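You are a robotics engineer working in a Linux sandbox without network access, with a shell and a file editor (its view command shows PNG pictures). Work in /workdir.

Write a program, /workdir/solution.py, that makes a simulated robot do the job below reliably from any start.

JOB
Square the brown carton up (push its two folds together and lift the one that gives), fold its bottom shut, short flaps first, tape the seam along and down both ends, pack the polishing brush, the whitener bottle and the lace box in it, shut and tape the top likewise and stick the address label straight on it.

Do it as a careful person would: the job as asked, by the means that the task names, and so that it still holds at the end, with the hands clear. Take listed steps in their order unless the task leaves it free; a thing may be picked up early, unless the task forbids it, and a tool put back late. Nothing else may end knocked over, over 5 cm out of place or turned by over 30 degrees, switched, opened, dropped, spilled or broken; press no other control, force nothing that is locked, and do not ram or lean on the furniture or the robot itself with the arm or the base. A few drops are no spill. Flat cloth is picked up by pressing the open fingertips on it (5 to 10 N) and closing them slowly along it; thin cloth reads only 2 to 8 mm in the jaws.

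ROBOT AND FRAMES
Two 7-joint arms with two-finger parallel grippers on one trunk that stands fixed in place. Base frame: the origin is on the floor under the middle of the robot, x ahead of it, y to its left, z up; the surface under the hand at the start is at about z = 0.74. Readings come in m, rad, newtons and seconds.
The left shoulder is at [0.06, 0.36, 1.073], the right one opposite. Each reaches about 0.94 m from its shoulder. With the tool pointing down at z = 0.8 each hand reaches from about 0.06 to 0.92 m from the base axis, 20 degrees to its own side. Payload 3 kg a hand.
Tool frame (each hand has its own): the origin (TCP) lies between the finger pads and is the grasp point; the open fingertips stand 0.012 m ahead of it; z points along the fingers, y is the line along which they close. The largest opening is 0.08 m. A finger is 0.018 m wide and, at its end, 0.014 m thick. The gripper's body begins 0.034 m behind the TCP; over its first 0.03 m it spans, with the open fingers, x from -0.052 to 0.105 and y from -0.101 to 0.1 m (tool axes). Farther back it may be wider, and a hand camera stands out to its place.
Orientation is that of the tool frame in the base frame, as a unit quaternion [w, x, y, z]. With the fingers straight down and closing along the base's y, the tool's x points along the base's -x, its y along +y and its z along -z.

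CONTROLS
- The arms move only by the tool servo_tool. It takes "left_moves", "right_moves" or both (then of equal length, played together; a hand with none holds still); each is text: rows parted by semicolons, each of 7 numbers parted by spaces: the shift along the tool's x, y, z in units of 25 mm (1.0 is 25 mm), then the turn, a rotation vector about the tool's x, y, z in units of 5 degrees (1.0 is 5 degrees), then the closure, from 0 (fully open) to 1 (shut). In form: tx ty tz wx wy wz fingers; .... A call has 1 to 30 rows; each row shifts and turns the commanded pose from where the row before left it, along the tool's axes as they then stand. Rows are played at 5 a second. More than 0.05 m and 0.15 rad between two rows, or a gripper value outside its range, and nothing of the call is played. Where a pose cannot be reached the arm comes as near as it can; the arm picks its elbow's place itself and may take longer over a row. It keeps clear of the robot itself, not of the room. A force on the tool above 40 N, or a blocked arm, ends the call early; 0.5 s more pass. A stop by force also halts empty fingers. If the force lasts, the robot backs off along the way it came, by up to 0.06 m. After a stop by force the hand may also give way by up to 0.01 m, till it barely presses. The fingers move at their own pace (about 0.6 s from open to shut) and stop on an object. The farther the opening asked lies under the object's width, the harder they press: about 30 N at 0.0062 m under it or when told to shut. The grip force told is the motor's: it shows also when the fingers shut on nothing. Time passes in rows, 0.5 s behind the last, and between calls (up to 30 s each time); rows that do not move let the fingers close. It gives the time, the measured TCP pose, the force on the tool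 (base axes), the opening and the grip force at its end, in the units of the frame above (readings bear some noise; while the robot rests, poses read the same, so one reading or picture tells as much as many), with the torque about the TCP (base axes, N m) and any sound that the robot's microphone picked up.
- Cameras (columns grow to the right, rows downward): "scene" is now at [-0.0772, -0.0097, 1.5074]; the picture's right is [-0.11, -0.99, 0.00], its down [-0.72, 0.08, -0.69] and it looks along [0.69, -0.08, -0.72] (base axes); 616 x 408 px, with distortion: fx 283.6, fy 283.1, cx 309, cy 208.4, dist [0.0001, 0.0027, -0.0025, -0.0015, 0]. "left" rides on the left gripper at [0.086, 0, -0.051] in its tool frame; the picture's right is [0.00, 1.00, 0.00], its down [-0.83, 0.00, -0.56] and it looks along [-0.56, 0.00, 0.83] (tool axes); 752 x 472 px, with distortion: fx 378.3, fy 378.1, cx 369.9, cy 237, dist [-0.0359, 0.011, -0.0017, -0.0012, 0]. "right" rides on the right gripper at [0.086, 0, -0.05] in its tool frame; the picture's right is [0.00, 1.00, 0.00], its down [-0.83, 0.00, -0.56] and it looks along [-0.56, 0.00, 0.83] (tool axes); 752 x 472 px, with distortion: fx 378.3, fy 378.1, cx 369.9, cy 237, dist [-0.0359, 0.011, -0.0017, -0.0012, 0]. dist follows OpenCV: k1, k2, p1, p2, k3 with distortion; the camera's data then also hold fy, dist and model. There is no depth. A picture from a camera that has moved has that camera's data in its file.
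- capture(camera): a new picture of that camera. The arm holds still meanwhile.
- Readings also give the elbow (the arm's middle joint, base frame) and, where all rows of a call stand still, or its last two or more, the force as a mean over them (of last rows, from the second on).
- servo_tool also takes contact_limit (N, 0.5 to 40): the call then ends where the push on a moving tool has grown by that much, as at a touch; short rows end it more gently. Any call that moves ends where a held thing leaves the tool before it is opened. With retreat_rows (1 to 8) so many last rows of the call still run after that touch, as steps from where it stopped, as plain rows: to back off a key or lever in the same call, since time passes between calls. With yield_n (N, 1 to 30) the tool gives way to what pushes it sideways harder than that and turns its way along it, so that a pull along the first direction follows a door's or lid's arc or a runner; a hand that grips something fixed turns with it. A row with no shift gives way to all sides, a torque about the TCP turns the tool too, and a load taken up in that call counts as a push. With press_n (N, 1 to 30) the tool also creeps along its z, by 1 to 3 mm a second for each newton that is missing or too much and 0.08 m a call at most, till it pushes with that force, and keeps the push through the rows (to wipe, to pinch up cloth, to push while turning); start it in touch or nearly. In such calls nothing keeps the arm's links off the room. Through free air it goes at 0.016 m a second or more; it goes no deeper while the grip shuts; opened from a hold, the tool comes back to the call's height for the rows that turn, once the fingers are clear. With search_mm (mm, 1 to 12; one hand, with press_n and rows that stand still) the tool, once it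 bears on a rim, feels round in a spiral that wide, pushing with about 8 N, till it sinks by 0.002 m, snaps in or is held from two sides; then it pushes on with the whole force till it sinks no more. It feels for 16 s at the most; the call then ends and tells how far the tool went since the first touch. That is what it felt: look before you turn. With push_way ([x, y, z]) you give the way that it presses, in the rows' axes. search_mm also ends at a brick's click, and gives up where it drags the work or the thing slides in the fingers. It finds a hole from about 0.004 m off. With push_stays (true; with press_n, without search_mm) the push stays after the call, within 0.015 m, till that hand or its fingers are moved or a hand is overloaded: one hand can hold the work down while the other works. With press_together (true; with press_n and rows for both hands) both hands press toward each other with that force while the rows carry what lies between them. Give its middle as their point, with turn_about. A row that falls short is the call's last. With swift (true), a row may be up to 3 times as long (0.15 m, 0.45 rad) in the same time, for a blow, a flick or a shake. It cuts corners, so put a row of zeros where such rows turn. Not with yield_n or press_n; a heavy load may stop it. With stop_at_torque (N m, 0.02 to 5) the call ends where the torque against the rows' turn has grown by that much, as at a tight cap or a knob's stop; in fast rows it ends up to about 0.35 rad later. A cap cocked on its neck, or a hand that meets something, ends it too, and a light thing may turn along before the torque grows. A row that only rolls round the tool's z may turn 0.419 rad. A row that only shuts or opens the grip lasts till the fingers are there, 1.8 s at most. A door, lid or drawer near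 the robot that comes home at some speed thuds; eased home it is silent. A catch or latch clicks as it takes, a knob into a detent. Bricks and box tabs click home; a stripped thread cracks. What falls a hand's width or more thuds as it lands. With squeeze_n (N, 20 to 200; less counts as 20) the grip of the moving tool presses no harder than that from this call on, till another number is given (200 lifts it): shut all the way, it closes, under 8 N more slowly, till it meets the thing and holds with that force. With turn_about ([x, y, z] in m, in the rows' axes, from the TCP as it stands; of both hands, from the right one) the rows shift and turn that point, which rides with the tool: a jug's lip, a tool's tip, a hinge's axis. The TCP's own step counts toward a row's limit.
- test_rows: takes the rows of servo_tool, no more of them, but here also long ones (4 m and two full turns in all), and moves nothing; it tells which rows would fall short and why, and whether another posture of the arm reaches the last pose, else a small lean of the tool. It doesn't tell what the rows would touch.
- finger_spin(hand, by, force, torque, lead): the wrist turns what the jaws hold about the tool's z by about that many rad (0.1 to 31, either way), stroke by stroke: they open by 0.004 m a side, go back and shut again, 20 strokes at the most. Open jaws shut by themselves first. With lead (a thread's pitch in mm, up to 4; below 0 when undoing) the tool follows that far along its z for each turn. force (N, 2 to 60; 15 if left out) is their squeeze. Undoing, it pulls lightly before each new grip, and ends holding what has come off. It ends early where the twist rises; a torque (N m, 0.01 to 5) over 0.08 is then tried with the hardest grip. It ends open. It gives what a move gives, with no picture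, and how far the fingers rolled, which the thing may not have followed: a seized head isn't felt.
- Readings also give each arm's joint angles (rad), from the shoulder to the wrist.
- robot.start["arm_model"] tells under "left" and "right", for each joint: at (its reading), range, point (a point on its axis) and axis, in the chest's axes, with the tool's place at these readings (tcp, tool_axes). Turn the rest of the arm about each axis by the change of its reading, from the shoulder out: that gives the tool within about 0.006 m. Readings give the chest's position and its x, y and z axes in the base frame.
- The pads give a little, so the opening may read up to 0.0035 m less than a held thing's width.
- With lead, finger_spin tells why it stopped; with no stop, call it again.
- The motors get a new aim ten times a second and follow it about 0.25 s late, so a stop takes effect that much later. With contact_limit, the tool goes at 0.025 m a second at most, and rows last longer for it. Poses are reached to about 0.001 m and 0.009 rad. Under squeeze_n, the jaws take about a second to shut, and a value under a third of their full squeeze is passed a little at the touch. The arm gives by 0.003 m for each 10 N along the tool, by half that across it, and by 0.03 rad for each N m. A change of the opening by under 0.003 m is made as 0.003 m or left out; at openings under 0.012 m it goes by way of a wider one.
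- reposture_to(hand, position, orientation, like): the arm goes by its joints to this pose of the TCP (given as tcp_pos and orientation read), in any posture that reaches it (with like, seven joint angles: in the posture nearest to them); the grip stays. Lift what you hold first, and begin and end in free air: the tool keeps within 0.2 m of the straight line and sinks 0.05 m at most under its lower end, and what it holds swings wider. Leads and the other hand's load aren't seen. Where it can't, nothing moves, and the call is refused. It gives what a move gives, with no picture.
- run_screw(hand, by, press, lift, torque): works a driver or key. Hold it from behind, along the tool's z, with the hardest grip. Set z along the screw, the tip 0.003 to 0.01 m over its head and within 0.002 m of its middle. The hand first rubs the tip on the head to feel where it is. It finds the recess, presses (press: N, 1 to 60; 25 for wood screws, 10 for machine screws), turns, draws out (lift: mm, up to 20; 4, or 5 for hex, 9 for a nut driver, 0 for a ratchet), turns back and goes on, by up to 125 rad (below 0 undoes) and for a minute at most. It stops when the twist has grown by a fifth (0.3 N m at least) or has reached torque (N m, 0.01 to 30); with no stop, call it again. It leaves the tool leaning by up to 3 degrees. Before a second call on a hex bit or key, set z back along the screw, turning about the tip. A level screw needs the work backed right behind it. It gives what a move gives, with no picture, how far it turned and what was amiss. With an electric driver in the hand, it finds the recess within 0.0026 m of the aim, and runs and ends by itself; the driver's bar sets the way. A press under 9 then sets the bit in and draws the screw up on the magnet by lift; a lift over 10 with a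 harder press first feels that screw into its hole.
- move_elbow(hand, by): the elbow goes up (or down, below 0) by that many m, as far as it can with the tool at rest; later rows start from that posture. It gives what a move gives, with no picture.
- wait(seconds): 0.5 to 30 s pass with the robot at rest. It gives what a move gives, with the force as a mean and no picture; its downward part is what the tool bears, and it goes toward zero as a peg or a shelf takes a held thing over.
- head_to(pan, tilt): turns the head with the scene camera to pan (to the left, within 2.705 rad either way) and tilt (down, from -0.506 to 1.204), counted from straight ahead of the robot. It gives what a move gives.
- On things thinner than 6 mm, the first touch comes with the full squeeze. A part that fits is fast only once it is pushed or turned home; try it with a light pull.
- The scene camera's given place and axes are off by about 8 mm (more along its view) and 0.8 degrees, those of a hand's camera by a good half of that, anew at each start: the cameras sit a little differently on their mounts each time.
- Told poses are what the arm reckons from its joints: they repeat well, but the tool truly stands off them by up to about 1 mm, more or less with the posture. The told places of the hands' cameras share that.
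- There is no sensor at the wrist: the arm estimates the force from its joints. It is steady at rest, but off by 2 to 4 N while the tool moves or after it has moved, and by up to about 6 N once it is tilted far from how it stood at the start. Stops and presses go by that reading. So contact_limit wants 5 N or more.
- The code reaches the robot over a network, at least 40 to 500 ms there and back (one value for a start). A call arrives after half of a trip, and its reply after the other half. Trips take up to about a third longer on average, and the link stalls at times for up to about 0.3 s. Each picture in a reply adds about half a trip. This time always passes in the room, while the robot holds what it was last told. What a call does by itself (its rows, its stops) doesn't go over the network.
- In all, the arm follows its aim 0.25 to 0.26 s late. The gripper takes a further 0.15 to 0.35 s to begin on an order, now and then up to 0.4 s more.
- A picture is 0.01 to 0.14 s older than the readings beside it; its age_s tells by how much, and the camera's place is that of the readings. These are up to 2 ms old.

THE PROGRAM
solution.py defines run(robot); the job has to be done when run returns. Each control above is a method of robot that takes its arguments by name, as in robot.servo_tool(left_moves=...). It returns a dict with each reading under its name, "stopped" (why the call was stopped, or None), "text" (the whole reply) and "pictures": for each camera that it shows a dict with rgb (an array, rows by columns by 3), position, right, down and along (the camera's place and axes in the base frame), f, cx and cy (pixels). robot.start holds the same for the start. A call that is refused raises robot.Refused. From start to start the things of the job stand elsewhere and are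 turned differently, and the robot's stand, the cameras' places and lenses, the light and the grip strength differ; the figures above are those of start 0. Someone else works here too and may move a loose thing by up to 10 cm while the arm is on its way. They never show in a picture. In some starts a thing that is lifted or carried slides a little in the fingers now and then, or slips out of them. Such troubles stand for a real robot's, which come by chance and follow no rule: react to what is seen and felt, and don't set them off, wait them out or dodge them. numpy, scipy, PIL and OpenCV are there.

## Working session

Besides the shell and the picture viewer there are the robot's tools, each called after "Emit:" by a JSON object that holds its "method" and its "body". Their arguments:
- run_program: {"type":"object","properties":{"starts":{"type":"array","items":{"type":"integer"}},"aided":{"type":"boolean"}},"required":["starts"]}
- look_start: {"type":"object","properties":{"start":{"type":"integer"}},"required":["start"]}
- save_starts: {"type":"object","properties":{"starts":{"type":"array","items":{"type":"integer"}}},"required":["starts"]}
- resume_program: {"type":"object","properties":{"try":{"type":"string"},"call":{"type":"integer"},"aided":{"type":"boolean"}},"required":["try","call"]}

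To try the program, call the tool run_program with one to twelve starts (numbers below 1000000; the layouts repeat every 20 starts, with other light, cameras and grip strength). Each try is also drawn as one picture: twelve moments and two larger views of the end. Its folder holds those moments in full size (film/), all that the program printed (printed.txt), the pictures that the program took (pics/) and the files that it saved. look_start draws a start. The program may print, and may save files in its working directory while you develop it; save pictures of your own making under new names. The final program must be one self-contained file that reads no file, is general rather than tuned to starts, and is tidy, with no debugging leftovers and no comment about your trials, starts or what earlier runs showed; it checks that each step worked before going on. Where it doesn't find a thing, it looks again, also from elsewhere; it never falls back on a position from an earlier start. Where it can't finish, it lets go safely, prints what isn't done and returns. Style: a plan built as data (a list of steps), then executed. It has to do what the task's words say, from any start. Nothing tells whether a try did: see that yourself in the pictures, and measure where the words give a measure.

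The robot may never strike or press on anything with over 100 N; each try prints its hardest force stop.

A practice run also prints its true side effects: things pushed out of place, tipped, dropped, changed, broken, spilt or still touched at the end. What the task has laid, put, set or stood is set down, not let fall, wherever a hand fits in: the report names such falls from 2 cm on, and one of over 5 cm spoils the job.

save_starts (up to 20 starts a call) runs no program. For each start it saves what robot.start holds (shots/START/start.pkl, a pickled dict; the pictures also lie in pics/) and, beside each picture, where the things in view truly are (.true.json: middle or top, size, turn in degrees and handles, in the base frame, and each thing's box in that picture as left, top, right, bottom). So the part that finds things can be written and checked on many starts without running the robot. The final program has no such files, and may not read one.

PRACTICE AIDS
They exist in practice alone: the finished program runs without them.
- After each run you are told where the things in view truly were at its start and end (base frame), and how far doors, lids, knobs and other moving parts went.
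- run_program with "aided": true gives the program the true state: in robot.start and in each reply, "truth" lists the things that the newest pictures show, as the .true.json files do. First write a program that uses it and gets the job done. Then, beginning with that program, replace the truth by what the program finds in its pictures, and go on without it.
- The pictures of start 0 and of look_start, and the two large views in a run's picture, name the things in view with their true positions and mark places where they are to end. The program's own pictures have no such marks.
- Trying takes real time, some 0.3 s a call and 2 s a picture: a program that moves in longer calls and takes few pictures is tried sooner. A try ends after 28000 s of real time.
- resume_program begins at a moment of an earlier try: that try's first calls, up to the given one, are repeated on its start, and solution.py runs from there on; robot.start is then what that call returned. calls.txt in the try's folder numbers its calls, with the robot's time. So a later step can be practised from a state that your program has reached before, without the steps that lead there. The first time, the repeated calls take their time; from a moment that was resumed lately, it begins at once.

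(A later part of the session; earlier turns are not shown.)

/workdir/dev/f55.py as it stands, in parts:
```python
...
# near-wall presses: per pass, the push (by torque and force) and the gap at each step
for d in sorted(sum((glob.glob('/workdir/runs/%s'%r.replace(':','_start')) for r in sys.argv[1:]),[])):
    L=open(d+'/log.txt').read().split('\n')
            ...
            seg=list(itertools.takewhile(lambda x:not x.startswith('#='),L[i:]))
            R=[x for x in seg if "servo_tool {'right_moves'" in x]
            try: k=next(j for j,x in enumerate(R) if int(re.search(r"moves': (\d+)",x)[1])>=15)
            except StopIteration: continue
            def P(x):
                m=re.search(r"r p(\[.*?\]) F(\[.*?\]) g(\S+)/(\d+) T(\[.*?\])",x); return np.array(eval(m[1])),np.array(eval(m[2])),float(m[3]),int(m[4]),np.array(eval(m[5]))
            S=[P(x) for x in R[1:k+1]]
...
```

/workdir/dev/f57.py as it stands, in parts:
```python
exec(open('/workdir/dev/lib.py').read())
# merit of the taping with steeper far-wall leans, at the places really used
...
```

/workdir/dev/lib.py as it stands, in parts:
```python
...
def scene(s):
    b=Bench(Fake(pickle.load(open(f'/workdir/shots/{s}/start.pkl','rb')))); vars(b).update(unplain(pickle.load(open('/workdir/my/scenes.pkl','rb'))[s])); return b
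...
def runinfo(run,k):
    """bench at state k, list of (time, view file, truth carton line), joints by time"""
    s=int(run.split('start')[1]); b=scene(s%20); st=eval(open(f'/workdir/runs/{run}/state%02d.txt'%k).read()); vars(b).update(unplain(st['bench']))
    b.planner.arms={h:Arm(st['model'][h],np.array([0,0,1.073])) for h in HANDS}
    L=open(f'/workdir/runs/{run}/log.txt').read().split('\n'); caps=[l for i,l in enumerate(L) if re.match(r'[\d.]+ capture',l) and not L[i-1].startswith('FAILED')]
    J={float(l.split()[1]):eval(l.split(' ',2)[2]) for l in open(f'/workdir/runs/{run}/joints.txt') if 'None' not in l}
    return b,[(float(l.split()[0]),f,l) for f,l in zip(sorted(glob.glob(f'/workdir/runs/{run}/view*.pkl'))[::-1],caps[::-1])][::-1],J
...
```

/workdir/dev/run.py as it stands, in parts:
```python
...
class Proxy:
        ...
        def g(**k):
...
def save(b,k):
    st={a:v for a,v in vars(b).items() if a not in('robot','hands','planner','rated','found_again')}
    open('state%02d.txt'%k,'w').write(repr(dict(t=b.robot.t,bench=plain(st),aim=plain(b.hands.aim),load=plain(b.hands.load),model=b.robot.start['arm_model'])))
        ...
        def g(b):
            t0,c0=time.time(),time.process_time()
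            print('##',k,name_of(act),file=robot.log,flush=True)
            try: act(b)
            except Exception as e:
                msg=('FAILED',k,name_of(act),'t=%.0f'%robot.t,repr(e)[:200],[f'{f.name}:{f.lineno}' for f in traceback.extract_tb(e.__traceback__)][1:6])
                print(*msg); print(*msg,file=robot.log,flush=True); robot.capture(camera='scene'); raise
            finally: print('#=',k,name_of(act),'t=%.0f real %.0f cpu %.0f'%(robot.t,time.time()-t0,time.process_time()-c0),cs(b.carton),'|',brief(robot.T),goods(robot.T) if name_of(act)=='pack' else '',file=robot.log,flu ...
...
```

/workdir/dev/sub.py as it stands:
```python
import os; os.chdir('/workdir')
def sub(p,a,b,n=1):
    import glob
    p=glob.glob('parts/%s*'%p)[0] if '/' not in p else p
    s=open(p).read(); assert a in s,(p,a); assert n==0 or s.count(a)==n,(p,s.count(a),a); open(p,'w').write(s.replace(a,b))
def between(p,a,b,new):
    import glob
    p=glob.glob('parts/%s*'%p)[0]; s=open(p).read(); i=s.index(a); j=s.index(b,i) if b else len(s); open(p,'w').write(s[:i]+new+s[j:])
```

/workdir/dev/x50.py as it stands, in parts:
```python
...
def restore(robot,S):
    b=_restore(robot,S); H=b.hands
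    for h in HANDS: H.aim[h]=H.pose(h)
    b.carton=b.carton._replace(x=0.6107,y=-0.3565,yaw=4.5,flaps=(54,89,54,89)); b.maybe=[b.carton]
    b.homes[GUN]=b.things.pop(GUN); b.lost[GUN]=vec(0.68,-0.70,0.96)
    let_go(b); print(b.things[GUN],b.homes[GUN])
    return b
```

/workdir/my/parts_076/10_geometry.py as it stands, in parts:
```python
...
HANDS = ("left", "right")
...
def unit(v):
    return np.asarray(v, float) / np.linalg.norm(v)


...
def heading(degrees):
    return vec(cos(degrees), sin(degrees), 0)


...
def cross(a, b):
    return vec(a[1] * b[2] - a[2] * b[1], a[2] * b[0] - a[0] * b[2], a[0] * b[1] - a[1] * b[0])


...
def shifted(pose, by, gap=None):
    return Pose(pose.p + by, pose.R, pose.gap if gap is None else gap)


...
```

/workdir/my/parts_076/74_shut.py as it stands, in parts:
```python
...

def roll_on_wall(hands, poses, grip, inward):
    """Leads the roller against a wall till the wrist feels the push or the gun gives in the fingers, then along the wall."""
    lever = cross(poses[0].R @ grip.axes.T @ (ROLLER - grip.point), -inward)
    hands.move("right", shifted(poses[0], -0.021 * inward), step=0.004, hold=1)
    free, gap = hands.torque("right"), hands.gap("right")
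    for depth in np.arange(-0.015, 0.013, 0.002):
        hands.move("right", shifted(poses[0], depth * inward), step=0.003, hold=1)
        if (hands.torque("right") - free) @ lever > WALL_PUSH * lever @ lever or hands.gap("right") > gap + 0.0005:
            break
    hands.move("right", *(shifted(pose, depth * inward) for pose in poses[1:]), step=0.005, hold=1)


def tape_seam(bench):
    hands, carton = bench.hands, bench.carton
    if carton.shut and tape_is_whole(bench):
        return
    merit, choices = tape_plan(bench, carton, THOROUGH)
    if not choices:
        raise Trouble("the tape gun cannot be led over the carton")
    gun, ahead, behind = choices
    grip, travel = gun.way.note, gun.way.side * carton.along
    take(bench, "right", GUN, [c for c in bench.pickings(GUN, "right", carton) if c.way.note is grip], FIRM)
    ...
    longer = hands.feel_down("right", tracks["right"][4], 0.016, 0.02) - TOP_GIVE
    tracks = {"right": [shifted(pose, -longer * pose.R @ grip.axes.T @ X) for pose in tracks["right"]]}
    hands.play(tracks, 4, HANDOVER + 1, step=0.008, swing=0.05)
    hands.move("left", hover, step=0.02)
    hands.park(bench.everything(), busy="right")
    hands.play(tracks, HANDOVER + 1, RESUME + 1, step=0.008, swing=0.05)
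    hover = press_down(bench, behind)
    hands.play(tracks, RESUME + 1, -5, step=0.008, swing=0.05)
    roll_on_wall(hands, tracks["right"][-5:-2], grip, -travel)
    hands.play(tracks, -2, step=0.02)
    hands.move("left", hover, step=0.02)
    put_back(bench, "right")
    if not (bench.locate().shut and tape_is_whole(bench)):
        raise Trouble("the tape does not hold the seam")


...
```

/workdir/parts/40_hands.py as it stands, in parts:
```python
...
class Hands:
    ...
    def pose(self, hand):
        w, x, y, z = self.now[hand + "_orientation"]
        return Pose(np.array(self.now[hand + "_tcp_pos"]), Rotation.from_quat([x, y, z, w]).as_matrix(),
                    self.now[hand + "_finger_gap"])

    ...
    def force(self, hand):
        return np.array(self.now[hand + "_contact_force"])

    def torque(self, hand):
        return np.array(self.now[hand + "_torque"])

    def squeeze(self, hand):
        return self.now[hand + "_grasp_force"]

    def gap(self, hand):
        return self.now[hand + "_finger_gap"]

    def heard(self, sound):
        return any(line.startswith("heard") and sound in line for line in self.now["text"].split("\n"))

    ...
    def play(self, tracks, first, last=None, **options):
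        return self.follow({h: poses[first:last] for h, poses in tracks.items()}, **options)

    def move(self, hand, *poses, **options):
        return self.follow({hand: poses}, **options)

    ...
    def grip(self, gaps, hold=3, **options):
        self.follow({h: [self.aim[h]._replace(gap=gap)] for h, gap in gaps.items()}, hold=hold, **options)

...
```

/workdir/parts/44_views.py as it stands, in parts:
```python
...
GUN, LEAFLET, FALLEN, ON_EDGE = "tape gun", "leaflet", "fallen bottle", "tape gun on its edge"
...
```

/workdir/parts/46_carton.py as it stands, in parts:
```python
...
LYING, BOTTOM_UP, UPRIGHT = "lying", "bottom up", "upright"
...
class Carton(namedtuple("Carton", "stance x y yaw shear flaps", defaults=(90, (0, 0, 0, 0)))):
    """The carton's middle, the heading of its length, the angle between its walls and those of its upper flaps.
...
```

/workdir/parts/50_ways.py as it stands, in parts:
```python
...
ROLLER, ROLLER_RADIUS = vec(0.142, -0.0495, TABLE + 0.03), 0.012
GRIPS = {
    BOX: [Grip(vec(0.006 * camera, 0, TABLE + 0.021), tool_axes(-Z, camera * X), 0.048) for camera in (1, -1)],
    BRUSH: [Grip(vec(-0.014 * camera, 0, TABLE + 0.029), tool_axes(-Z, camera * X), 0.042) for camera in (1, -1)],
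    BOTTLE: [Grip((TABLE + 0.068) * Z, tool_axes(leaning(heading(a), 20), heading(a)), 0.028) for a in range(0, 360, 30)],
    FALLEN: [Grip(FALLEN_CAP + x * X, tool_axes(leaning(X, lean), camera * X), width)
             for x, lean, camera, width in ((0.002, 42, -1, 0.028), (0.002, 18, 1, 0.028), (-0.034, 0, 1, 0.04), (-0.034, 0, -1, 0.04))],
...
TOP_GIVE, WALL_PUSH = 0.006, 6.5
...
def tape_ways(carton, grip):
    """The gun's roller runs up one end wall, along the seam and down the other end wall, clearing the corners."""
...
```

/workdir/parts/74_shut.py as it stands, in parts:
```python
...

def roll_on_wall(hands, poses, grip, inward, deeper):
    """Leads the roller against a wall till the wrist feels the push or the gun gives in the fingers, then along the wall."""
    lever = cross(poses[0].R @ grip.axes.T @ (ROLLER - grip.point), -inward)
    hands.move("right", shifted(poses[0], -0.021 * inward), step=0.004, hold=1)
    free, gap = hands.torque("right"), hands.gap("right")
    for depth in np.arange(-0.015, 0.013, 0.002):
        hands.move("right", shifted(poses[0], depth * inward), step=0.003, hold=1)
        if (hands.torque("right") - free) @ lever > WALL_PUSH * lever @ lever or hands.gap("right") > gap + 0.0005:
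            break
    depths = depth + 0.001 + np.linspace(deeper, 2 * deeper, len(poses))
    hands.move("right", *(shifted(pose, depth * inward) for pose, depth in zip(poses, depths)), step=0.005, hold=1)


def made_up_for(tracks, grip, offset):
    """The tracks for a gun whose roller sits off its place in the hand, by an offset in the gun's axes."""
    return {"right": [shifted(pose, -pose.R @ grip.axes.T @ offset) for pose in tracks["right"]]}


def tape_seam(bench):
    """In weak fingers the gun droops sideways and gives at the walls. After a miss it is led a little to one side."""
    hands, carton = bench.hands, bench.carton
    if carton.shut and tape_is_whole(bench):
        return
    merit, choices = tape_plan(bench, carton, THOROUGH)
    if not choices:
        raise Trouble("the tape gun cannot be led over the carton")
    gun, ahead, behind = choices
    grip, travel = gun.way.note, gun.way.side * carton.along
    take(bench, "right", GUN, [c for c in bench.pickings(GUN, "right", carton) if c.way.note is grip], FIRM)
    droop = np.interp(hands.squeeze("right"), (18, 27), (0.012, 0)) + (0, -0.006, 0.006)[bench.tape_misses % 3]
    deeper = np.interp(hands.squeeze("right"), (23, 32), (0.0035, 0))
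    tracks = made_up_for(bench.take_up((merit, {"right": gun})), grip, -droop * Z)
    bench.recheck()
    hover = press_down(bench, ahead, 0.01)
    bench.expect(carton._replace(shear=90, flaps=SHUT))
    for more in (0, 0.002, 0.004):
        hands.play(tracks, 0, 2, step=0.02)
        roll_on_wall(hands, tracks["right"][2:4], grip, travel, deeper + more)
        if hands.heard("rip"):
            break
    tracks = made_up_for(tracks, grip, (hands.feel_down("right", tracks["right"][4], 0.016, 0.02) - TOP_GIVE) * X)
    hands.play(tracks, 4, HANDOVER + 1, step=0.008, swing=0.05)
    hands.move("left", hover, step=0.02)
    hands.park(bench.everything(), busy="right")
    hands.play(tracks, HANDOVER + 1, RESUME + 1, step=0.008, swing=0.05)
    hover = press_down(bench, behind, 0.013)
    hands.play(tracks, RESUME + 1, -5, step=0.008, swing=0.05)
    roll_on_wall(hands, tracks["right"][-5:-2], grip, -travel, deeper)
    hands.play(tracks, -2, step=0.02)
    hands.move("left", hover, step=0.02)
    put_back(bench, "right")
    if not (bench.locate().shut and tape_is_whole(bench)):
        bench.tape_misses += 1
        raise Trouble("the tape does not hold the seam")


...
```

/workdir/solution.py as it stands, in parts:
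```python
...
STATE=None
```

```bash
cd /workdir && cat > dev/f58.py <<'EOF'
exec(open('/workdir/dev/lib.py').read())
# far-wall presses: push and torque at the last steps and after the roll, gap, sound
def P(x):
    m=re.search(r"r p(\[.*?\]) F(\[.*?\]) g(\S+)/(\d+) T(\[.*?\])",x); return np.array(eval(m[1])),np.array(eval(m[2])),float(m[3]),int(m[4]),np.array(eval(m[5]))
for d in sorted(sum((glob.glob('/workdir/runs/%s'%r.replace(':','_start')) for r in sys.argv[1:]),[])):
    L=open(d+'/log.txt').read().split('\n')
    for i,l in enumerate(L):
        if l.startswith('##') and 'tape_seam' in l:
            seg=list(itertools.takewhile(lambda x:not x.startswith('#='),L[i:]))
            R=[x for x in seg if "servo_tool {'right_moves'" in x and ' g2' in x.split(' r p')[-1]]
            n=[int(re.search(r"moves': (\d+)",x)[1]) for x in R]
            two=[j for j,k in enumerate(n) if k==2 and j and n[j-1] in(2,3)]
            if len(two)<3: continue
            e=two[-1]; a=e
            while n[a-1]==2: a-=1
            a-=2
            if e+1>=len(R) or a<8: continue
            S=[P(x) for x in R[a:e+2]]
            if S[0][3]>26: continue
            u=unit((S[-2][0]-S[0][0])*(1,1,0)); nn=cross(Z,u)
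            print(d.split('/')[-1].replace('_start',':'),R[a].split()[0],'F',S[0][3],'z %.3f'%S[0][0][2],'n',len(S)-2,'push',' '.join('%.1f'%(-(s[1]-S[0][1])@u) for s in S[-4:]),'tq0 %.2f'%(S[0][4]@nn),' '.join('%.2f'%((s[4]-S[0][4])@nn) for s in S[-4:]),'gap',' '.join('%.1f'%s[2] for s in S[-3:]),'d %.0f'%(1000*(S[-1][0]-S[-2][0])@u),'rows',n[e+1],'rip'*('rip' in R[e+1]),'FAIL'*any('FAILED' in x for x in seg))
EOF
python3 dev/f58.py 083:8[689] 083:93 087:121 088:* 089:14[06] 089:15[134] 090:121 090:151 090:39
```

```text
083:86 434.5 F 22 z 1.026 n 7 push 3.4 4.8 5.9 5.4 tq0 0.25 0.38 0.48 0.57 0.58 gap 22.3 22.6 23.0 d 2 rows 16 rip 
083:86 914.9 F 22 z 0.942 n 7 push 4.6 5.3 5.5 3.5 tq0 0.27 0.34 0.25 0.32 0.41 gap 22.5 22.9 23.1 d 1 rows 16 rip 
083:88 560.3 F 22 z 1.025 n 7 push 4.1 4.2 4.9 3.9 tq0 0.45 0.29 0.30 0.35 0.30 gap 22.5 22.9 23.1 d 1 rows 16 rip 
083:88 1132.2 F 21 z 0.942 n 8 push 4.2 4.0 5.2 4.2 tq0 0.26 0.58 0.60 0.61 0.55 gap 22.7 23.1 23.5 d 2 rows 16 rip 
083:89 419.0 F 22 z 1.026 n 7 push 4.7 4.6 5.2 2.2 tq0 0.25 0.33 0.35 0.40 0.52 gap 22.6 22.8 23.0 d 2 rows 16 rip 
083:89 893.4 F 22 z 0.942 n 8 push 4.3 5.6 5.9 4.3 tq0 0.19 0.47 0.61 0.52 0.44 gap 22.3 22.8 23.0 d 1 rows 16 rip 
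083:93 401.4 F 22 z 1.026 n 7 push 3.6 4.3 3.1 0.5 tq0 0.21 0.42 0.43 0.46 0.38 gap 22.5 22.8 23.1 d 2 rows 16 rip 
083:93 890.9 F 22 z 0.942 n 7 push 1.7 4.2 4.8 1.7 tq0 0.28 0.50 0.65 0.60 0.69 gap 22.5 22.8 23.1 d 1 rows 16 rip 
087:121 369.5 F 22 z 1.026 n 7 push 3.1 2.6 2.2 0.2 tq0 0.33 0.18 0.34 0.39 0.16 gap 22.6 22.9 23.1 d 1 rows 16  FAIL
087:121 526.0 F 22 z 1.026 n 7 push 3.1 3.9 3.0 0.5 tq0 0.11 0.50 0.51 0.63 0.54 gap 22.6 22.9 23.1 d 1 rows 16  FAIL
087:121 683.3 F 22 z 1.028 n 7 push 2.9 2.1 2.8 0.5 tq0 0.21 0.43 0.43 0.31 0.36 gap 22.5 22.7 23.1 d 1 rows 16  FAIL
087:121 831.7 F 22 z 1.029 n 7 push 2.7 2.1 2.7 0.8 tq0 0.23 0.29 0.36 0.20 0.38 gap 22.4 22.6 22.9 d 1 rows 16  FAIL
087:121 977.1 F 22 z 1.028 n 7 push 2.3 2.5 2.4 0.6 tq0 0.19 0.26 0.32 0.40 0.28 gap 22.4 22.7 22.9 d 1 rows 16  FAIL
087:121 1167.1 F 23 z 1.025 n 8 push 5.4 4.8 4.4 1.2 tq0 0.24 0.36 0.41 0.23 0.45 gap 22.7 23.1 23.4 d 2 rows 16  FAIL
087:121 1362.8 F 22 z 1.025 n 8 push 3.9 4.6 4.9 0.5 tq0 0.25 0.40 0.33 0.38 0.37 gap 22.7 23.0 23.3 d 2 rows 16  FAIL
088:121 373.2 F 22 z 1.026 n 7 push 2.4 2.6 3.3 1.9 tq0 0.24 0.39 0.45 0.47 0.51 gap 22.5 22.9 24.4 d 9 rows 17 rip 
089:140 439.6 F 24 z 1.026 n 8 push 4.5 5.8 5.3 3.1 tq0 0.49 0.56 0.57 0.77 0.64 gap 22.6 22.9 24.5 d 9 rows 17 rip 
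089:140 1011.1 F 24 z 0.943 n 7 push 3.3 4.8 4.3 4.3 tq0 0.44 0.55 0.64 0.68 0.64 gap 22.4 22.7 24.2 d 9 rows 17 rip 
089:146 415.4 F 24 z 1.026 n 5 push 4.1 3.1 3.2 3.6 tq0 0.10 0.51 0.70 0.62 0.63 gap 22.3 22.9 24.1 d 8 rows 17 rip 
089:146 904.9 F 24 z 0.943 n 4 push 1.1 3.7 5.0 2.5 tq0 0.08 0.20 0.44 0.77 0.70 gap 22.0 22.3 22.3 d 1 rows 17 rip 
089:151 398.4 F 21 z 1.025 n 5 push -0.8 1.2 2.4 2.1 tq0 0.15 0.28 0.34 0.41 0.52 gap 22.3 22.6 23.8 d 8 rows 17 rip FAIL
089:151 576.3 F 21 z 1.025 n 7 push 1.7 2.8 3.0 2.6 tq0 0.33 0.33 0.35 0.23 0.33 gap 22.6 22.9 24.4 d 8 rows 17 rip FAIL
089:151 758.4 F 21 z 1.026 n 6 push 2.0 1.4 2.4 1.6 tq0 0.23 0.24 0.38 0.42 0.45 gap 22.6 22.9 24.4 d 9 rows 17 rip 
089:151 1323.5 F 21 z 0.944 n 5 push 2.5 3.1 3.9 1.8 tq0 0.25 0.40 0.44 0.43 0.43 gap 22.3 22.9 24.4 d 8 rows 17  FAIL
089:151 1484.2 F 21 z 0.945 n 6 push 2.9 5.6 5.0 5.2 tq0 0.28 0.22 0.32 0.42 0.57 gap 22.3 22.6 24.1 d 9 rows 17 rip FAIL
089:151 1675.8 F 21 z 0.941 n 6 push 1.1 3.2 3.7 4.0 tq0 0.16 0.40 0.50 0.46 0.60 gap 22.3 22.6 24.1 d 10 rows 17 rip FAIL
089:151 1857.7 F 21 z 0.943 n 6 push 2.7 3.1 3.7 2.3 tq0 0.27 0.13 0.23 0.39 0.36 gap 22.3 22.6 24.1 d 9 rows 17 rip FAIL
089:151 2024.6 F 21 z 0.943 n 7 push 4.2 4.4 3.5 4.9 tq0 0.16 0.60 0.56 0.50 0.57 gap 22.6 22.9 24.4 d 9 rows 17 rip 
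089:153 456.1 F 21 z 1.026 n 7 push 4.9 5.2 4.2 5.1 tq0 0.20 0.48 0.53 0.57 0.36 gap 22.6 22.9 24.4 d 9 rows 17 rip 
089:153 963.3 F 21 z 0.944 n 7 push 3.6 3.2 3.1 2.3 tq0 0.09 0.51 0.53 0.44 0.48 gap 22.5 22.8 24.1 d 9 rows 17 rip 
089:154 573.1 F 26 z 1.025 n 8 push 6.5 7.0 7.0 6.6 tq0 0.44 0.46 0.49 0.49 0.70 gap 22.6 23.0 24.6 d 9 rows 17 rip 
089:154 1196.1 F 26 z 0.944 n 8 push 3.8 5.2 4.6 3.2 tq0 0.56 0.32 0.53 0.57 0.59 gap 22.2 22.6 24.2 d 9 rows 17 rip 
090:121 354.4 F 23 z 1.026 n 7 push 3.9 3.1 3.4 2.9 tq0 0.29 0.47 0.48 0.37 0.45 gap 22.6 22.9 24.2 d 8 rows 17 rip FAIL
090:121 510.0 F 22 z 1.028 n 8 push 2.3 4.0 3.3 2.1 tq0 0.33 0.21 0.23 0.26 0.45 gap 22.6 22.9 24.3 d 8 rows 17 rip FAIL
090:121 663.3 F 22 z 1.029 n 8 push 3.1 3.5 4.2 2.6 tq0 0.24 0.41 0.41 0.33 0.46 gap 22.9 23.1 24.6 d 8 rows 17  FAIL
090:121 1288.1 F 22 z 0.943 n 8 push 5.9 5.9 5.4 5.6 tq0 0.34 0.37 0.42 0.54 0.57 gap 22.5 22.9 24.4 d 8 rows 17 rip 
090:151 374.1 F 21 z 1.025 n 7 push 4.3 3.7 3.4 2.2 tq0 0.33 0.26 0.26 0.22 0.29 gap 22.6 22.9 24.4 d 8 rows 17 rip 
090:151 974.6 F 21 z 0.943 n 8 push 4.4 5.1 4.8 3.9 tq0 0.22 0.27 0.40 0.41 0.59 gap 22.6 22.9 24.4 d 9 rows 17 rip 
090:39 593.5 F 21 z 1.026 n 7 push 3.9 4.4 4.4 3.1 tq0 0.33 0.26 0.13 0.19 0.13 gap 22.4 22.7 24.1 d 9 rows 17  FAIL
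090:39 798.8 F 21 z 1.027 n 12 push 4.3 3.9 4.1 2.7 tq0 0.11 0.36 0.30 0.30 0.36 gap 22.4 22.7 24.1 d 8 rows 17  FAIL
090:39 1107.1 F 21 z 1.026 n 10 push 4.7 4.8 5.1 2.7 tq0 -0.03 0.45 0.50 0.83 0.48 gap 22.7 23.1 24.8 d 8 rows 17  FAIL
090:39 1316.6 F 21 z 1.028 n 8 push 1.4 2.3 3.2 1.0 tq0 0.33 0.05 0.29 0.25 0.24 gap 22.4 22.7 24.1 d 8 rows 17  FAIL
090:39 1638.0 F 21 z 1.025 n 8 push 4.1 5.0 4.3 3.2 tq0 0.14 0.34 0.29 0.38 0.53 gap 22.0 22.7 24.1 d 9 rows 17  FAIL
090:39 1843.7 F 21 z 1.027 n 8 push 1.8 3.6 3.8 1.7 tq0 0.22 0.26 0.26 0.36 0.51 gap 22.4 22.7 24.1 d 9 rows 17  FAIL
```

```bash
cd /workdir && grep -n -E " (586|592|593)\.[0-9]" runs/090_start39/calls.txt | cut -c1-120; grep "^#= 3 make_room" runs/090_start39/log.txt | head -1 | cut -c1-220; cat mk.py; grep -n "def leaning" -A4 parts/10_geometry.py; grep -n "^RIM\|^TABLE\|^LENGTH\|^FIRM\|FIRM" parts/[1-6]*.py | head
```

```text
248:248 586.1 s servo_tool
249:249 592.2 s servo_tool
250:250 593.5 s servo_tool
#= 3 make_room t=485 real 89 cpu 17 bottom up 0.6139 -0.3578 yaw 3.7 sh 88.8 fl [50. 92. 51. 90.] | [0.616, -0.442, 0.876] 4.0/90 FBF=49 LBF=93 LW=88 BBF=51 
#!/usr/bin/env python3
# mk.py [from RUN] FIRST LAST [retry] [extra.py] : development solution.py
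import sys,glob,re,py_compile,os
os.chdir('/workdir'); a=sys.argv[1:]; state='None'
if a[0]=='from':
    run=glob.glob('runs/%s*'%a[1])[0]; a=a[2:]
    state=open(glob.glob(run+'/**/state%02d.txt'%int(a[0]),recursive=True)[0]).read(); t=eval(state)['t']
    L=[l for l in open(run+'/calls.txt') if re.search(r'(?<![\d.])%s(?!\d)'%re.escape('%.1f'%t),l[:40])]
    print(run,t,[l[:60] for l in L])
src=''.join(open(f).read() for f in sorted(glob.glob('parts/[0-8]*.py')))+open('dev/run.py').read()
src+='\nFIRST,LAST,RETRY=%s,%s,%s\nSTATE=%s\n'%(a[0],a[1],'retry' in a,state)
for x in a[2:]:
    if x.endswith('.py'): src+=open(x).read()
open('solution.py','w').write(src); py_compile.compile('solution.py',doraise=True)
77:def leaning(towards, degrees):
78-    """The fingers' direction when the wrist leans from upright towards a level direction."""
79-    return -Z * cos(degrees) - towards * sin(degrees)
80-
81-
parts/10_geometry.py:14:TABLE = 0.74
parts/10_geometry.py:18:GENTLE, FIRM = 20, 200
parts/46_carton.py:4:LENGTH, WIDTH, HEIGHT = 0.24, 0.17, 0.101
parts/46_carton.py:9:RIM = {BOTTOM_UP: 0.9255, UPRIGHT: 0.8415}
```

```bash
cd /workdir && cat > dev/exp_far.py <<'EOF'

def run(robot):
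    b=restore(Proxy(robot),STATE); h=b.hands; h.aim={k:h.pose(k)._replace(gap=0.0) for k in HANDS}
    inward=heading(3.7); p0=h.aim['right']; nn=cross(Z,inward)
    def say(t): print(t,'gap %.1f'%(1000*h.gap('right')),'F %.1f'%(h.force('right')@-inward),'T %.2f'%(h.torque('right')@nn),'rip'*h.heard('rip'))
    def at(d,z=0): return shifted(p0,(0.028+d)*inward+z*Z)
    h.move('right',at(-0.021),step=0.004,hold=1); say('free'); gap=h.gap('right')
    for d in np.arange(-0.015,0.013,0.002):
        h.move('right',at(d),step=0.003,hold=1)
        if h.gap('right')>gap+0.0005: break
    say('gave at %.3f'%d)
    for more in (0.004,0.008,0.014):
        h.move('right',at(d+more),step=0.003,hold=1); say('static +%.3f'%more)
    h.move('right',at(d-0.01),step=0.005,hold=1); say('back')
    h.move('right',at(d+0.006),step=0.02,hold=1); say('dab 0.08 m/s')
    h.move('right',at(d-0.02),at(d-0.02,-0.02),step=0.01,hold=1); say('back')
    h.move('right',at(d+0.008,-0.02),step=0.04,hold=1); say('dab 0.14 m/s')
    h.move('right',at(d-0.01,-0.02),at(d-0.01,-0.03),at(d-0.002,-0.03),step=0.005,hold=1); say('back')
    h.move('right',at(d+0.012,-0.044),step=0.02,hold=1); say('fast diagonal')
    h.move('right',at(d-0.03,-0.044),step=0.02,hold=1); say('off')
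    b.robot.capture(camera='right')
EOF
./mk.py from 090_start39 3 4 dev/exp_far.py
```

```text
runs/090_start39 386.7 ['156 386.7 s reposture_to\n']
```

Emit:
{"method": "resume_program", "body": {"try": "090_start39", "call": 249, "aided": true}}

```text
start 39: the program ran to its end; ended at 618 s after 18 calls; force stops 0; side effects: wj carton back bottom is still touched; wj gun is still touched; picture: runs/091_start39/film.png
truly, at the start (base frame, m): brown carton middle [0.699, -0.254, 0.742], turned -109.0 degrees; polishing brush middle [0.588, 0.001, 0.759], turned 156.0 degrees; brown carton inside top [0.657, -0.24, 0.828], turned -109.0 degrees; whitener bottle middle [0.693, 0.112, 0.775], turned 93.0 degrees; lace box middle [0.569, 0.181, 0.755], turned -28.0 degrees; address label middle [0.814, 0.037, 0.815], turned -63.0 degrees; brown carton back bottom flap middle [0.556, -0.385, 0.752], turned to 0.0 degrees (shut 90.0, open 0.0); brown carton front bottom flap middle [0.61, -0.224, 0.742], turned to 0.0 degrees (shut 90.0, open 0.0); brown carton back wall middle [0.645, -0.415, 0.752], turned to 178.0 degrees (shut 90.0, open 0.0); brown carton left bottom flap middle [0.625, -0.192, 0.749], turned to 0.0 degrees (shut 90.0, open 0.0); brown carton left wall middle [0.71, -0.221, 0.749], turned to 2.0 degrees (shut 90.0, open 0.0); brown carton right bottom flap middle [0.549, -0.42, 0.745], turned to -0.0 degrees (shut 90.0, open 0.0); brown carton back top flap middle [0.734, -0.445, 0.752], turned to 0.0 degrees (shut 90.0, open 0.0); brown carton front top flap middle [0.788, -0.284, 0.742], turned to 0.0 degrees (shut 90.0, open 0.0); brown carton left top flap middle [0.795, -0.25, 0.749], turned to 0.0 degrees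 (shut 90.0, open 0.0); leaflet middle [0.983, -0.346, 0.873], turned -99.0 degrees
truly, at the end (base frame, m): brown carton middle [0.616, -0.442, 0.876], turned 4.0 degrees; polishing brush middle [0.588, 0.001, 0.759], turned 156.0 degrees; brown carton inside top [0.61, -0.356, 0.921], turned 4.0 degrees; whitener bottle middle [0.693, 0.112, 0.775], turned 93.0 degrees; lace box middle [0.569, 0.181, 0.755], turned -28.0 degrees; address label middle [0.814, 0.037, 0.815], turned -63.0 degrees; brown carton back bottom flap middle [0.613, -0.312, 0.927], turned to 90.3 degrees (shut 90.0, open 0.0); red tape gun middle [0.354, -0.382, 0.975], turned 4.0 degrees; brown carton back wall middle [0.611, -0.268, 0.876], turned to 92.0 degrees (shut 90.0, open 0.0); brown carton left bottom flap middle [0.535, -0.362, 0.921], turned to 93.1 degrees (shut 90.0, open 0.0); brown carton front bottom flap middle [0.613, -0.399, 0.927], turned to 90.3 degrees (shut 90.0, open 0.0); brown carton left wall middle [0.492, -0.363, 0.876], turned to 88.0 degrees (shut 90.0, open 0.0); brown carton back top flap middle [0.61, -0.268, 0.783], turned to -0.4 degrees (shut 90.0, open 0.0); brown carton left top flap middle [0.491, -0.363, 0.787], turned to -1.3 degrees (shut 90.0, open 0.0); brown carton front top flap middle [0.616, -0.441, 0.783], turned to 1.0 degrees (shut 90.0, open 0.0); leaflet middle [0.983, -0.346, 0.873], turned -99.0 degrees
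truly, parts that move: brown carton back bottom flap turns from 90 (shut) to 0 (open) degrees: 0 at the start, -5.6 to 90.4 on the way, 90.3 at the end; brown carton front bottom flap turns from 90 (shut) to 0 (open) degrees: 0 at the start, 0 to 90.4 on the way, 90.3 at the end; brown carton back wall turns from 90 (shut) to 0 (open) degrees: 178 at the start, 45.3 to 178 on the way, 92 at the end; brown carton left bottom flap turns from 90 (shut) to 0 (open) degrees: 0 at the start, -0.2 to 153.8 on the way, 93.1 at the end; brown carton left wall turns from 90 (shut) to 0 (open) degrees: 2 at the start, 2 to 134.7 on the way, 88 at the end; brown carton right bottom flap turns from 90 (shut) to 0 (open) degrees: -0 at the start, -0.5 to 155.3 on the way, 94 at the end; brown carton back top flap turns from 90 (shut) to 0 (open) degrees: 0 at the start, -0.5 to 2 on the way, -0.4 at the end; brown carton front top flap turns from 90 (shut) to 0 (open) degrees: 0 at the start, -1.4 to 2.8 on the way, 1 at the end
free gap 22.0 F 0.6 T 0.32 
gave at -0.005 gap 22.7 F 4.7 T 0.45 
static +0.004 gap 23.1 F 4.8 T 0.44 
static +0.008 gap 23.8 F 5.5 T 0.59 rip
static +0.014 gap 24.8 F 4.6 T 0.64 
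back gap 24.8 F -0.9 T 0.06 
dab 0.08 m/s gap 24.8 F 0.3 T 0.03 
back gap 24.8 F -0.1 T 0.19 
dab 0.14 m/s gap 24.8 F 1.5 T 0.10 
back gap 24.8 F 1.2 T 0.26 
fast diagonal gap 24.8 F 3.0 T 0.36 
off gap 24.8 F -0.3 T 0.21
```

```bash
cd /workdir && cat > dev/exp_far.py <<'EOF'

def run(robot):
    b=restore(Proxy(robot),STATE); h=b.hands; h.aim={k:h.pose(k)._replace(gap=0.0) for k in HANDS}
    inward=heading(3.7); p0=h.aim['right']; nn=cross(Z,inward)
    def say(t): print(t,'gap %.1f'%(1000*h.gap('right')),'F %.1f'%(h.force('right')@-inward),'T %.2f'%(h.torque('right')@nn),'rip'*h.heard('rip'))
    def at(d,z=0): return shifted(p0,(0.028+d)*inward+z*Z)
    h.move('right',at(-0.021),step=0.004,hold=1); say('free'); gap=h.gap('right')
    for d in np.arange(-0.015,0.02,0.002):
        h.move('right',at(d),step=0.003,hold=1)
        if h.heard('rip') or h.gap('right')>gap+0.002: break
    say('took at %.3f'%d)
    for more,z in ((0.002,0.014),(0.004,0),(0.006,-0.011),(0.008,-0.021),(0.010,-0.032),(0.012,-0.042)):
        h.move('right',at(d+more,z),step=0.005,hold=1); say('+%.3f z %.3f'%(more,z))
    h.move('right',at(0.035*-1,-0.042),step=0.02,hold=1); say('off')
    h.move('right',at(-0.07,0.07),step=0.02,hold=1); say('up')
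    b.robot.capture(camera='scene')
EOF
./mk.py from 090_start39 3 4 dev/exp_far.py
```

```text
runs/090_start39 386.7 ['156 386.7 s reposture_to\n']
```

Emit:
{"method": "resume_program", "body": {"try": "090_start39", "call": 249, "aided": true}}

```text
start 39: the program ran to its end; ended at 621 s after 21 calls; force stops 0; side effects: wj carton back bottom is still touched; wj gun is still touched; picture: runs/092_start39/film.png
truly, at the start (base frame, m): brown carton middle [0.699, -0.254, 0.742], turned -109.0 degrees; polishing brush middle [0.588, 0.001, 0.759], turned 156.0 degrees; brown carton inside top [0.657, -0.24, 0.828], turned -109.0 degrees; whitener bottle middle [0.693, 0.112, 0.775], turned 93.0 degrees; lace box middle [0.569, 0.181, 0.755], turned -28.0 degrees; address label middle [0.814, 0.037, 0.815], turned -63.0 degrees; brown carton back bottom flap middle [0.556, -0.385, 0.752], turned to 0.0 degrees (shut 90.0, open 0.0); brown carton front bottom flap middle [0.61, -0.224, 0.742], turned to 0.0 degrees (shut 90.0, open 0.0); brown carton back wall middle [0.645, -0.415, 0.752], turned to 178.0 degrees (shut 90.0, open 0.0); brown carton left bottom flap middle [0.625, -0.192, 0.749], turned to 0.0 degrees (shut 90.0, open 0.0); brown carton left wall middle [0.71, -0.221, 0.749], turned to 2.0 degrees (shut 90.0, open 0.0); brown carton right bottom flap middle [0.549, -0.42, 0.745], turned to -0.0 degrees (shut 90.0, open 0.0); brown carton back top flap middle [0.734, -0.445, 0.752], turned to 0.0 degrees (shut 90.0, open 0.0); brown carton front top flap middle [0.788, -0.284, 0.742], turned to 0.0 degrees (shut 90.0, open 0.0); brown carton left top flap middle [0.795, -0.25, 0.749], turned to 0.0 degrees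 (shut 90.0, open 0.0); leaflet middle [0.983, -0.346, 0.873], turned -99.0 degrees
truly, at the end (base frame, m): brown carton middle [0.616, -0.442, 0.876], turned 4.0 degrees; polishing brush middle [0.588, 0.001, 0.759], turned 156.0 degrees; brown carton inside top [0.611, -0.355, 0.921], turned 4.0 degrees; whitener bottle middle [0.693, 0.112, 0.775], turned 93.0 degrees; address label middle [0.814, 0.037, 0.815], turned -63.0 degrees; brown carton back bottom flap middle [0.614, -0.311, 0.927], turned to 90.3 degrees (shut 90.0, open 0.0); brown carton back wall middle [0.611, -0.268, 0.876], turned to 92.0 degrees (shut 90.0, open 0.0); red tape gun middle [0.342, -0.391, 1.081], turned -2.0 degrees; brown carton left bottom flap middle [0.535, -0.362, 0.921], turned to 93.1 degrees (shut 90.0, open 0.0); brown carton front bottom flap middle [0.614, -0.399, 0.927], turned to 90.3 degrees (shut 90.0, open 0.0); brown carton left wall middle [0.492, -0.363, 0.876], turned to 88.0 degrees (shut 90.0, open 0.0); brown carton back top flap middle [0.611, -0.268, 0.783], turned to -0.3 degrees (shut 90.0, open 0.0); brown carton right wall middle [0.735, -0.347, 0.876], turned to 88.0 degrees (shut 90.0, open 0.0); brown carton left top flap middle [0.491, -0.363, 0.787], turned to -1.3 degrees (shut 90.0, open 0.0); leaflet middle [0.983, -0.346, 0.873], turned -99.0 degrees
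truly, parts that move: brown carton back bottom flap turns from 90 (shut) to 0 (open) degrees: 0 at the start, 0 to 90.3 on the way, 90.3 at the end; brown carton front bottom flap turns from 90 (shut) to 0 (open) degrees: 0 at the start, 0 to 90.4 on the way, 90.3 at the end; brown carton back wall turns from 90 (shut) to 0 (open) degrees: 178 at the start, 92 to 178 on the way, 92 at the end; brown carton left bottom flap turns from 90 (shut) to 0 (open) degrees: 0 at the start, 0 to 93.1 on the way, 93.1 at the end; brown carton left wall turns from 90 (shut) to 0 (open) degrees: 2 at the start, 2 to 88 on the way, 88 at the end; brown carton right bottom flap turns from 90 (shut) to 0 (open) degrees: -0 at the start, -0 to -0 on the way, -0 at the end; brown carton back top flap turns from 90 (shut) to 0 (open) degrees: 0 at the start, -0.5 to 0 on the way, -0.3 at the end; brown carton front top flap turns from 90 (shut) to 0 (open) degrees: 0 at the start, 0 to 0 on the way, 0 at the end
free gap 22.0 F 0.4 T 0.37 
took at 0.005 gap 24.1 F 5.3 T 0.51 rip
+0.002 z 0.014 gap 24.5 F 3.0 T 0.57 rip
+0.004 z 0.000 gap 24.8 F 3.7 T 0.55 
+0.006 z -0.011 gap 25.2 F 4.3 T 0.79 rip
+0.008 z -0.021 gap 25.5 F 5.6 T 0.60 
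+0.010 z -0.032 gap 25.9 F 4.3 T 0.64 
+0.012 z -0.042 gap 26.2 F 4.1 T 0.64 
off gap 26.2 F -0.5 T 0.06 
up gap 22.4 F -0.5 T 0.23
```

```bash
cd /workdir && ls runs/092_start39/pics | tail -3 && python3 -c "
from PIL import Image; import glob
f=sorted(glob.glob('runs/092_start39/pics/*scene.png'))[-1]; im=Image.open(f); print(im.size); im.crop((280,120,480,290)).resize((1000,850),Image.LANCZOS).save('my/m.png')"
```

```text
315_scene.json
315_scene.png
(616, 408)
```

View /workdir/my/m.png

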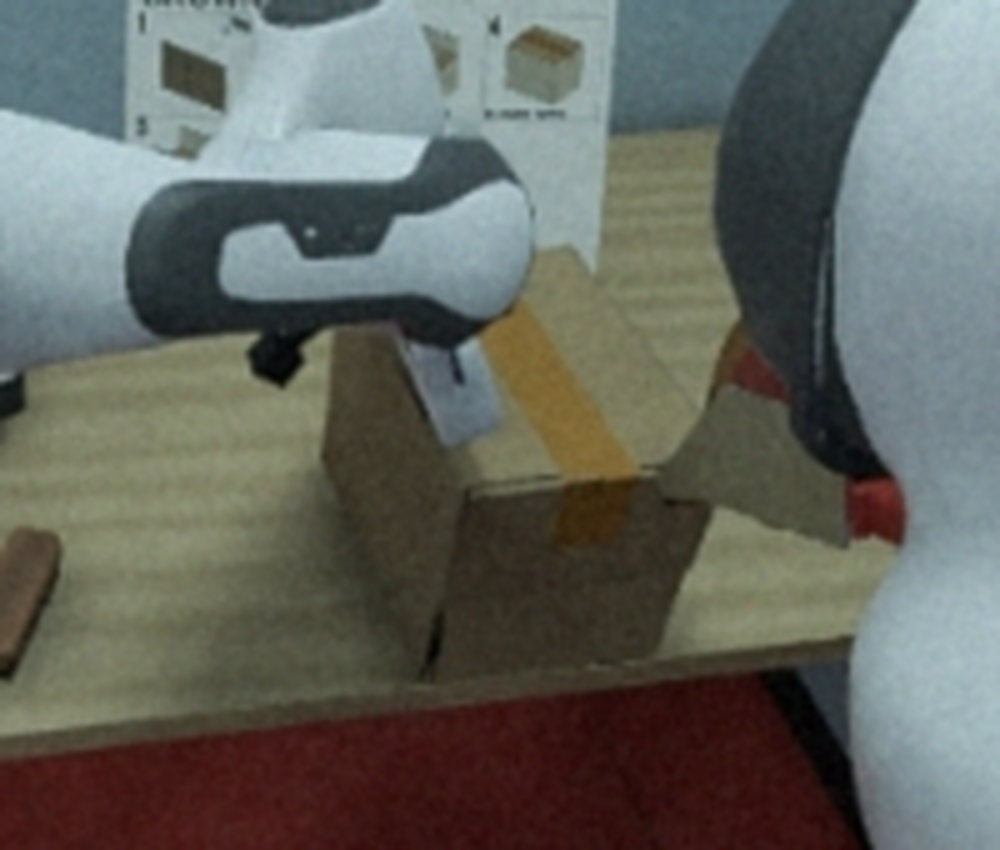

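```bash
cd /workdir && python3 - <<'EOF'
exec(open('dev/sub.py').read())
between('74','def roll_on_wall','def made_up_for','''def roll_on_wall(hands, poses, grip, inward):
    """Leads the roller against a wall till the tape is heard to take, then along the wall.

    A gun that turns in weak fingers spreads them. It then has to be led ever deeper, and its roller sinks.
    """
    reach = poses[0].R @ grip.axes.T @ (ROLLER - grip.point)
    lever = cross(reach, -inward)
    hands.move("right", shifted(poses[0], -0.021 * inward), step=0.004, hold=1)
    free, gap, taken = hands.torque("right"), hands.gap("right"), False
    for depth in np.arange(-0.015, 0.02, 0.002):
        hands.move("right", shifted(poses[0], depth * inward), step=0.003, hold=1)
        push, turned = (hands.torque("right") - free) @ lever / (lever @ lever), (hands.gap("right") - gap) / 0.017
        taken = taken or hands.heard("rip")
        if (push > WALL_PUSH or turned > 0.03) if taken else (push > 1.3 * WALL_PUSH or turned > 0.14):
            break
    depths = depth + 0.001 + np.linspace(0.002, 0.01, len(poses)) * (turned > 0.025)
    sunk = turned * cross(reach, unit(lever))[2]
    hands.move("right", *(shifted(pose, depth * inward + sunk * Z) for pose, depth in zip(poses, depths)), step=0.005, hold=1)


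''')
sub('74','''    deeper = np.interp(hands.squeeze("right"), (23, 32), (0.0035, 0))
''','')
sub('74','''    for more in (0, 0.002, 0.004):
        hands.play(tracks, 0, 2, step=0.02)
        roll_on_wall(hands, tracks["right"][2:4], grip, travel, deeper + more)
''','''    for _ in range(2):
        hands.play(tracks, 0, 2, step=0.02)
        roll_on_wall(hands, tracks["right"][2:4], grip, travel)
''')
sub('74','grip, -travel, deeper)','grip, -travel)')
EOF
sed -n '/^def roll_on_wall/,/^def tape_is_whole/p' parts/74_shut.py; python3 - <<'EOF'
exec(open('/workdir/dev/lib.py').read())
c=Carton(UPRIGHT,.5,0,0,90); g=GRIPS[GUN][0]; w=tape_ways(c,g)[1]; tr=w.side*c.along
for p,inw in ((w.poses[2],tr),(w.poses[-5],-tr)):
    reach=p.R@g.axes.T@(ROLLER-g.point); lever=cross(reach,-inw); print(reach,lever,cross(reach,unit(lever))[2])
EOF
```

```text
def roll_on_wall(hands, poses, grip, inward):
    """Leads the roller against a wall till the tape is heard to take, then along the wall.

    A gun that turns in weak fingers spreads them. It then has to be led ever deeper, and its roller sinks.
    """
    reach = poses[0].R @ grip.axes.T @ (ROLLER - grip.point)
    lever = cross(reach, -inward)
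    hands.move("right", shifted(poses[0], -0.021 * inward), step=0.004, hold=1)
    free, gap, taken = hands.torque("right"), hands.gap("right"), False
    for depth in np.arange(-0.015, 0.02, 0.002):
        hands.move("right", shifted(poses[0], depth * inward), step=0.003, hold=1)
        push, turned = (hands.torque("right") - free) @ lever / (lever @ lever), (hands.gap("right") - gap) / 0.017
        taken = taken or hands.heard("rip")
        if (push > WALL_PUSH or turned > 0.03) if taken else (push > 1.3 * WALL_PUSH or turned > 0.14):
            break
    depths = depth + 0.001 + np.linspace(0.002, 0.01, len(poses)) * (turned > 0.025)
    sunk = turned * cross(reach, unit(lever))[2]
    hands.move("right", *(shifted(pose, depth * inward + sunk * Z) for pose, depth in zip(poses, depths)), step=0.005, hold=1)


def made_up_for(tracks, grip, offset):
    """The tracks for a gun whose roller sits off its place in the hand, by an offset in the gun's axes."""
    return {"right": [shifted(pose, -pose.R @ grip.axes.T @ offset) for pose in tracks["right"]]}


def tape_seam(bench):
    """In weak fingers the gun droops sideways and gives at the walls. After a miss it is led a little to one side."""
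    hands, carton = bench.hands, bench.carton
    if carton.shut and tape_is_whole(bench):
        return
    merit, choices = tape_plan(bench, carton, THOROUGH)
    if not choices:
        raise Trouble("the tape gun cannot be led over the carton")
    gun, ahead, behind = choices
    grip, travel = gun.way.note, gun.way.side * carton.along
    take(bench, "right", GUN, [c for c in bench.pickings(GUN, "right", carton) if c.way.note is grip], FIRM)
    droop = np.interp(hands.squeeze("right"), (18, 27), (0.012, 0)) + (0, -0.006, 0.006)[bench.tape_misses % 3]
    tracks = made_up_for(bench.take_up((merit, {"right": gun})), grip, -droop * Z)
    bench.recheck()
    hover = press_down(bench, ahead, 0.01)
    bench.expect(carton._replace(shear=90, flaps=SHUT))
    for _ in range(2):
        hands.play(tracks, 0, 2, step=0.02)
        roll_on_wall(hands, tracks["right"][2:4], grip, travel)
        if hands.heard("rip"):
            break
    tracks = made_up_for(tracks, grip, (hands.feel_down("right", tracks["right"][4], 0.016, 0.02) - TOP_GIVE) * X)
    hands.play(tracks, 4, HANDOVER + 1, step=0.008, swing=0.05)
    hands.move("left", hover, step=0.02)
    hands.park(bench.everything(), busy="right")
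    hands.play(tracks, HANDOVER + 1, RESUME + 1, step=0.008, swing=0.05)
    hover = press_down(bench, behind, 0.013)
    hands.play(tracks, RESUME + 1, -5, step=0.008, swing=0.05)
    roll_on_wall(hands, tracks["right"][-5:-2], grip, -travel)
    hands.play(tracks, -2, step=0.02)
    hands.move("left", hover, step=0.02)
    put_back(bench, "right")
    if not (bench.locate().shut and tape_is_whole(bench)):
        bench.tape_misses += 1
        raise Trouble("the tape does not hold the seam")


def tape_is_whole(bench):
[ 0.023 -0.    -0.177] [ 0.     0.177 -0.   ] 0.023244331580765533
[-0.14  -0.    -0.111] [ 0.    -0.111  0.   ] 0.14014095055262965
```

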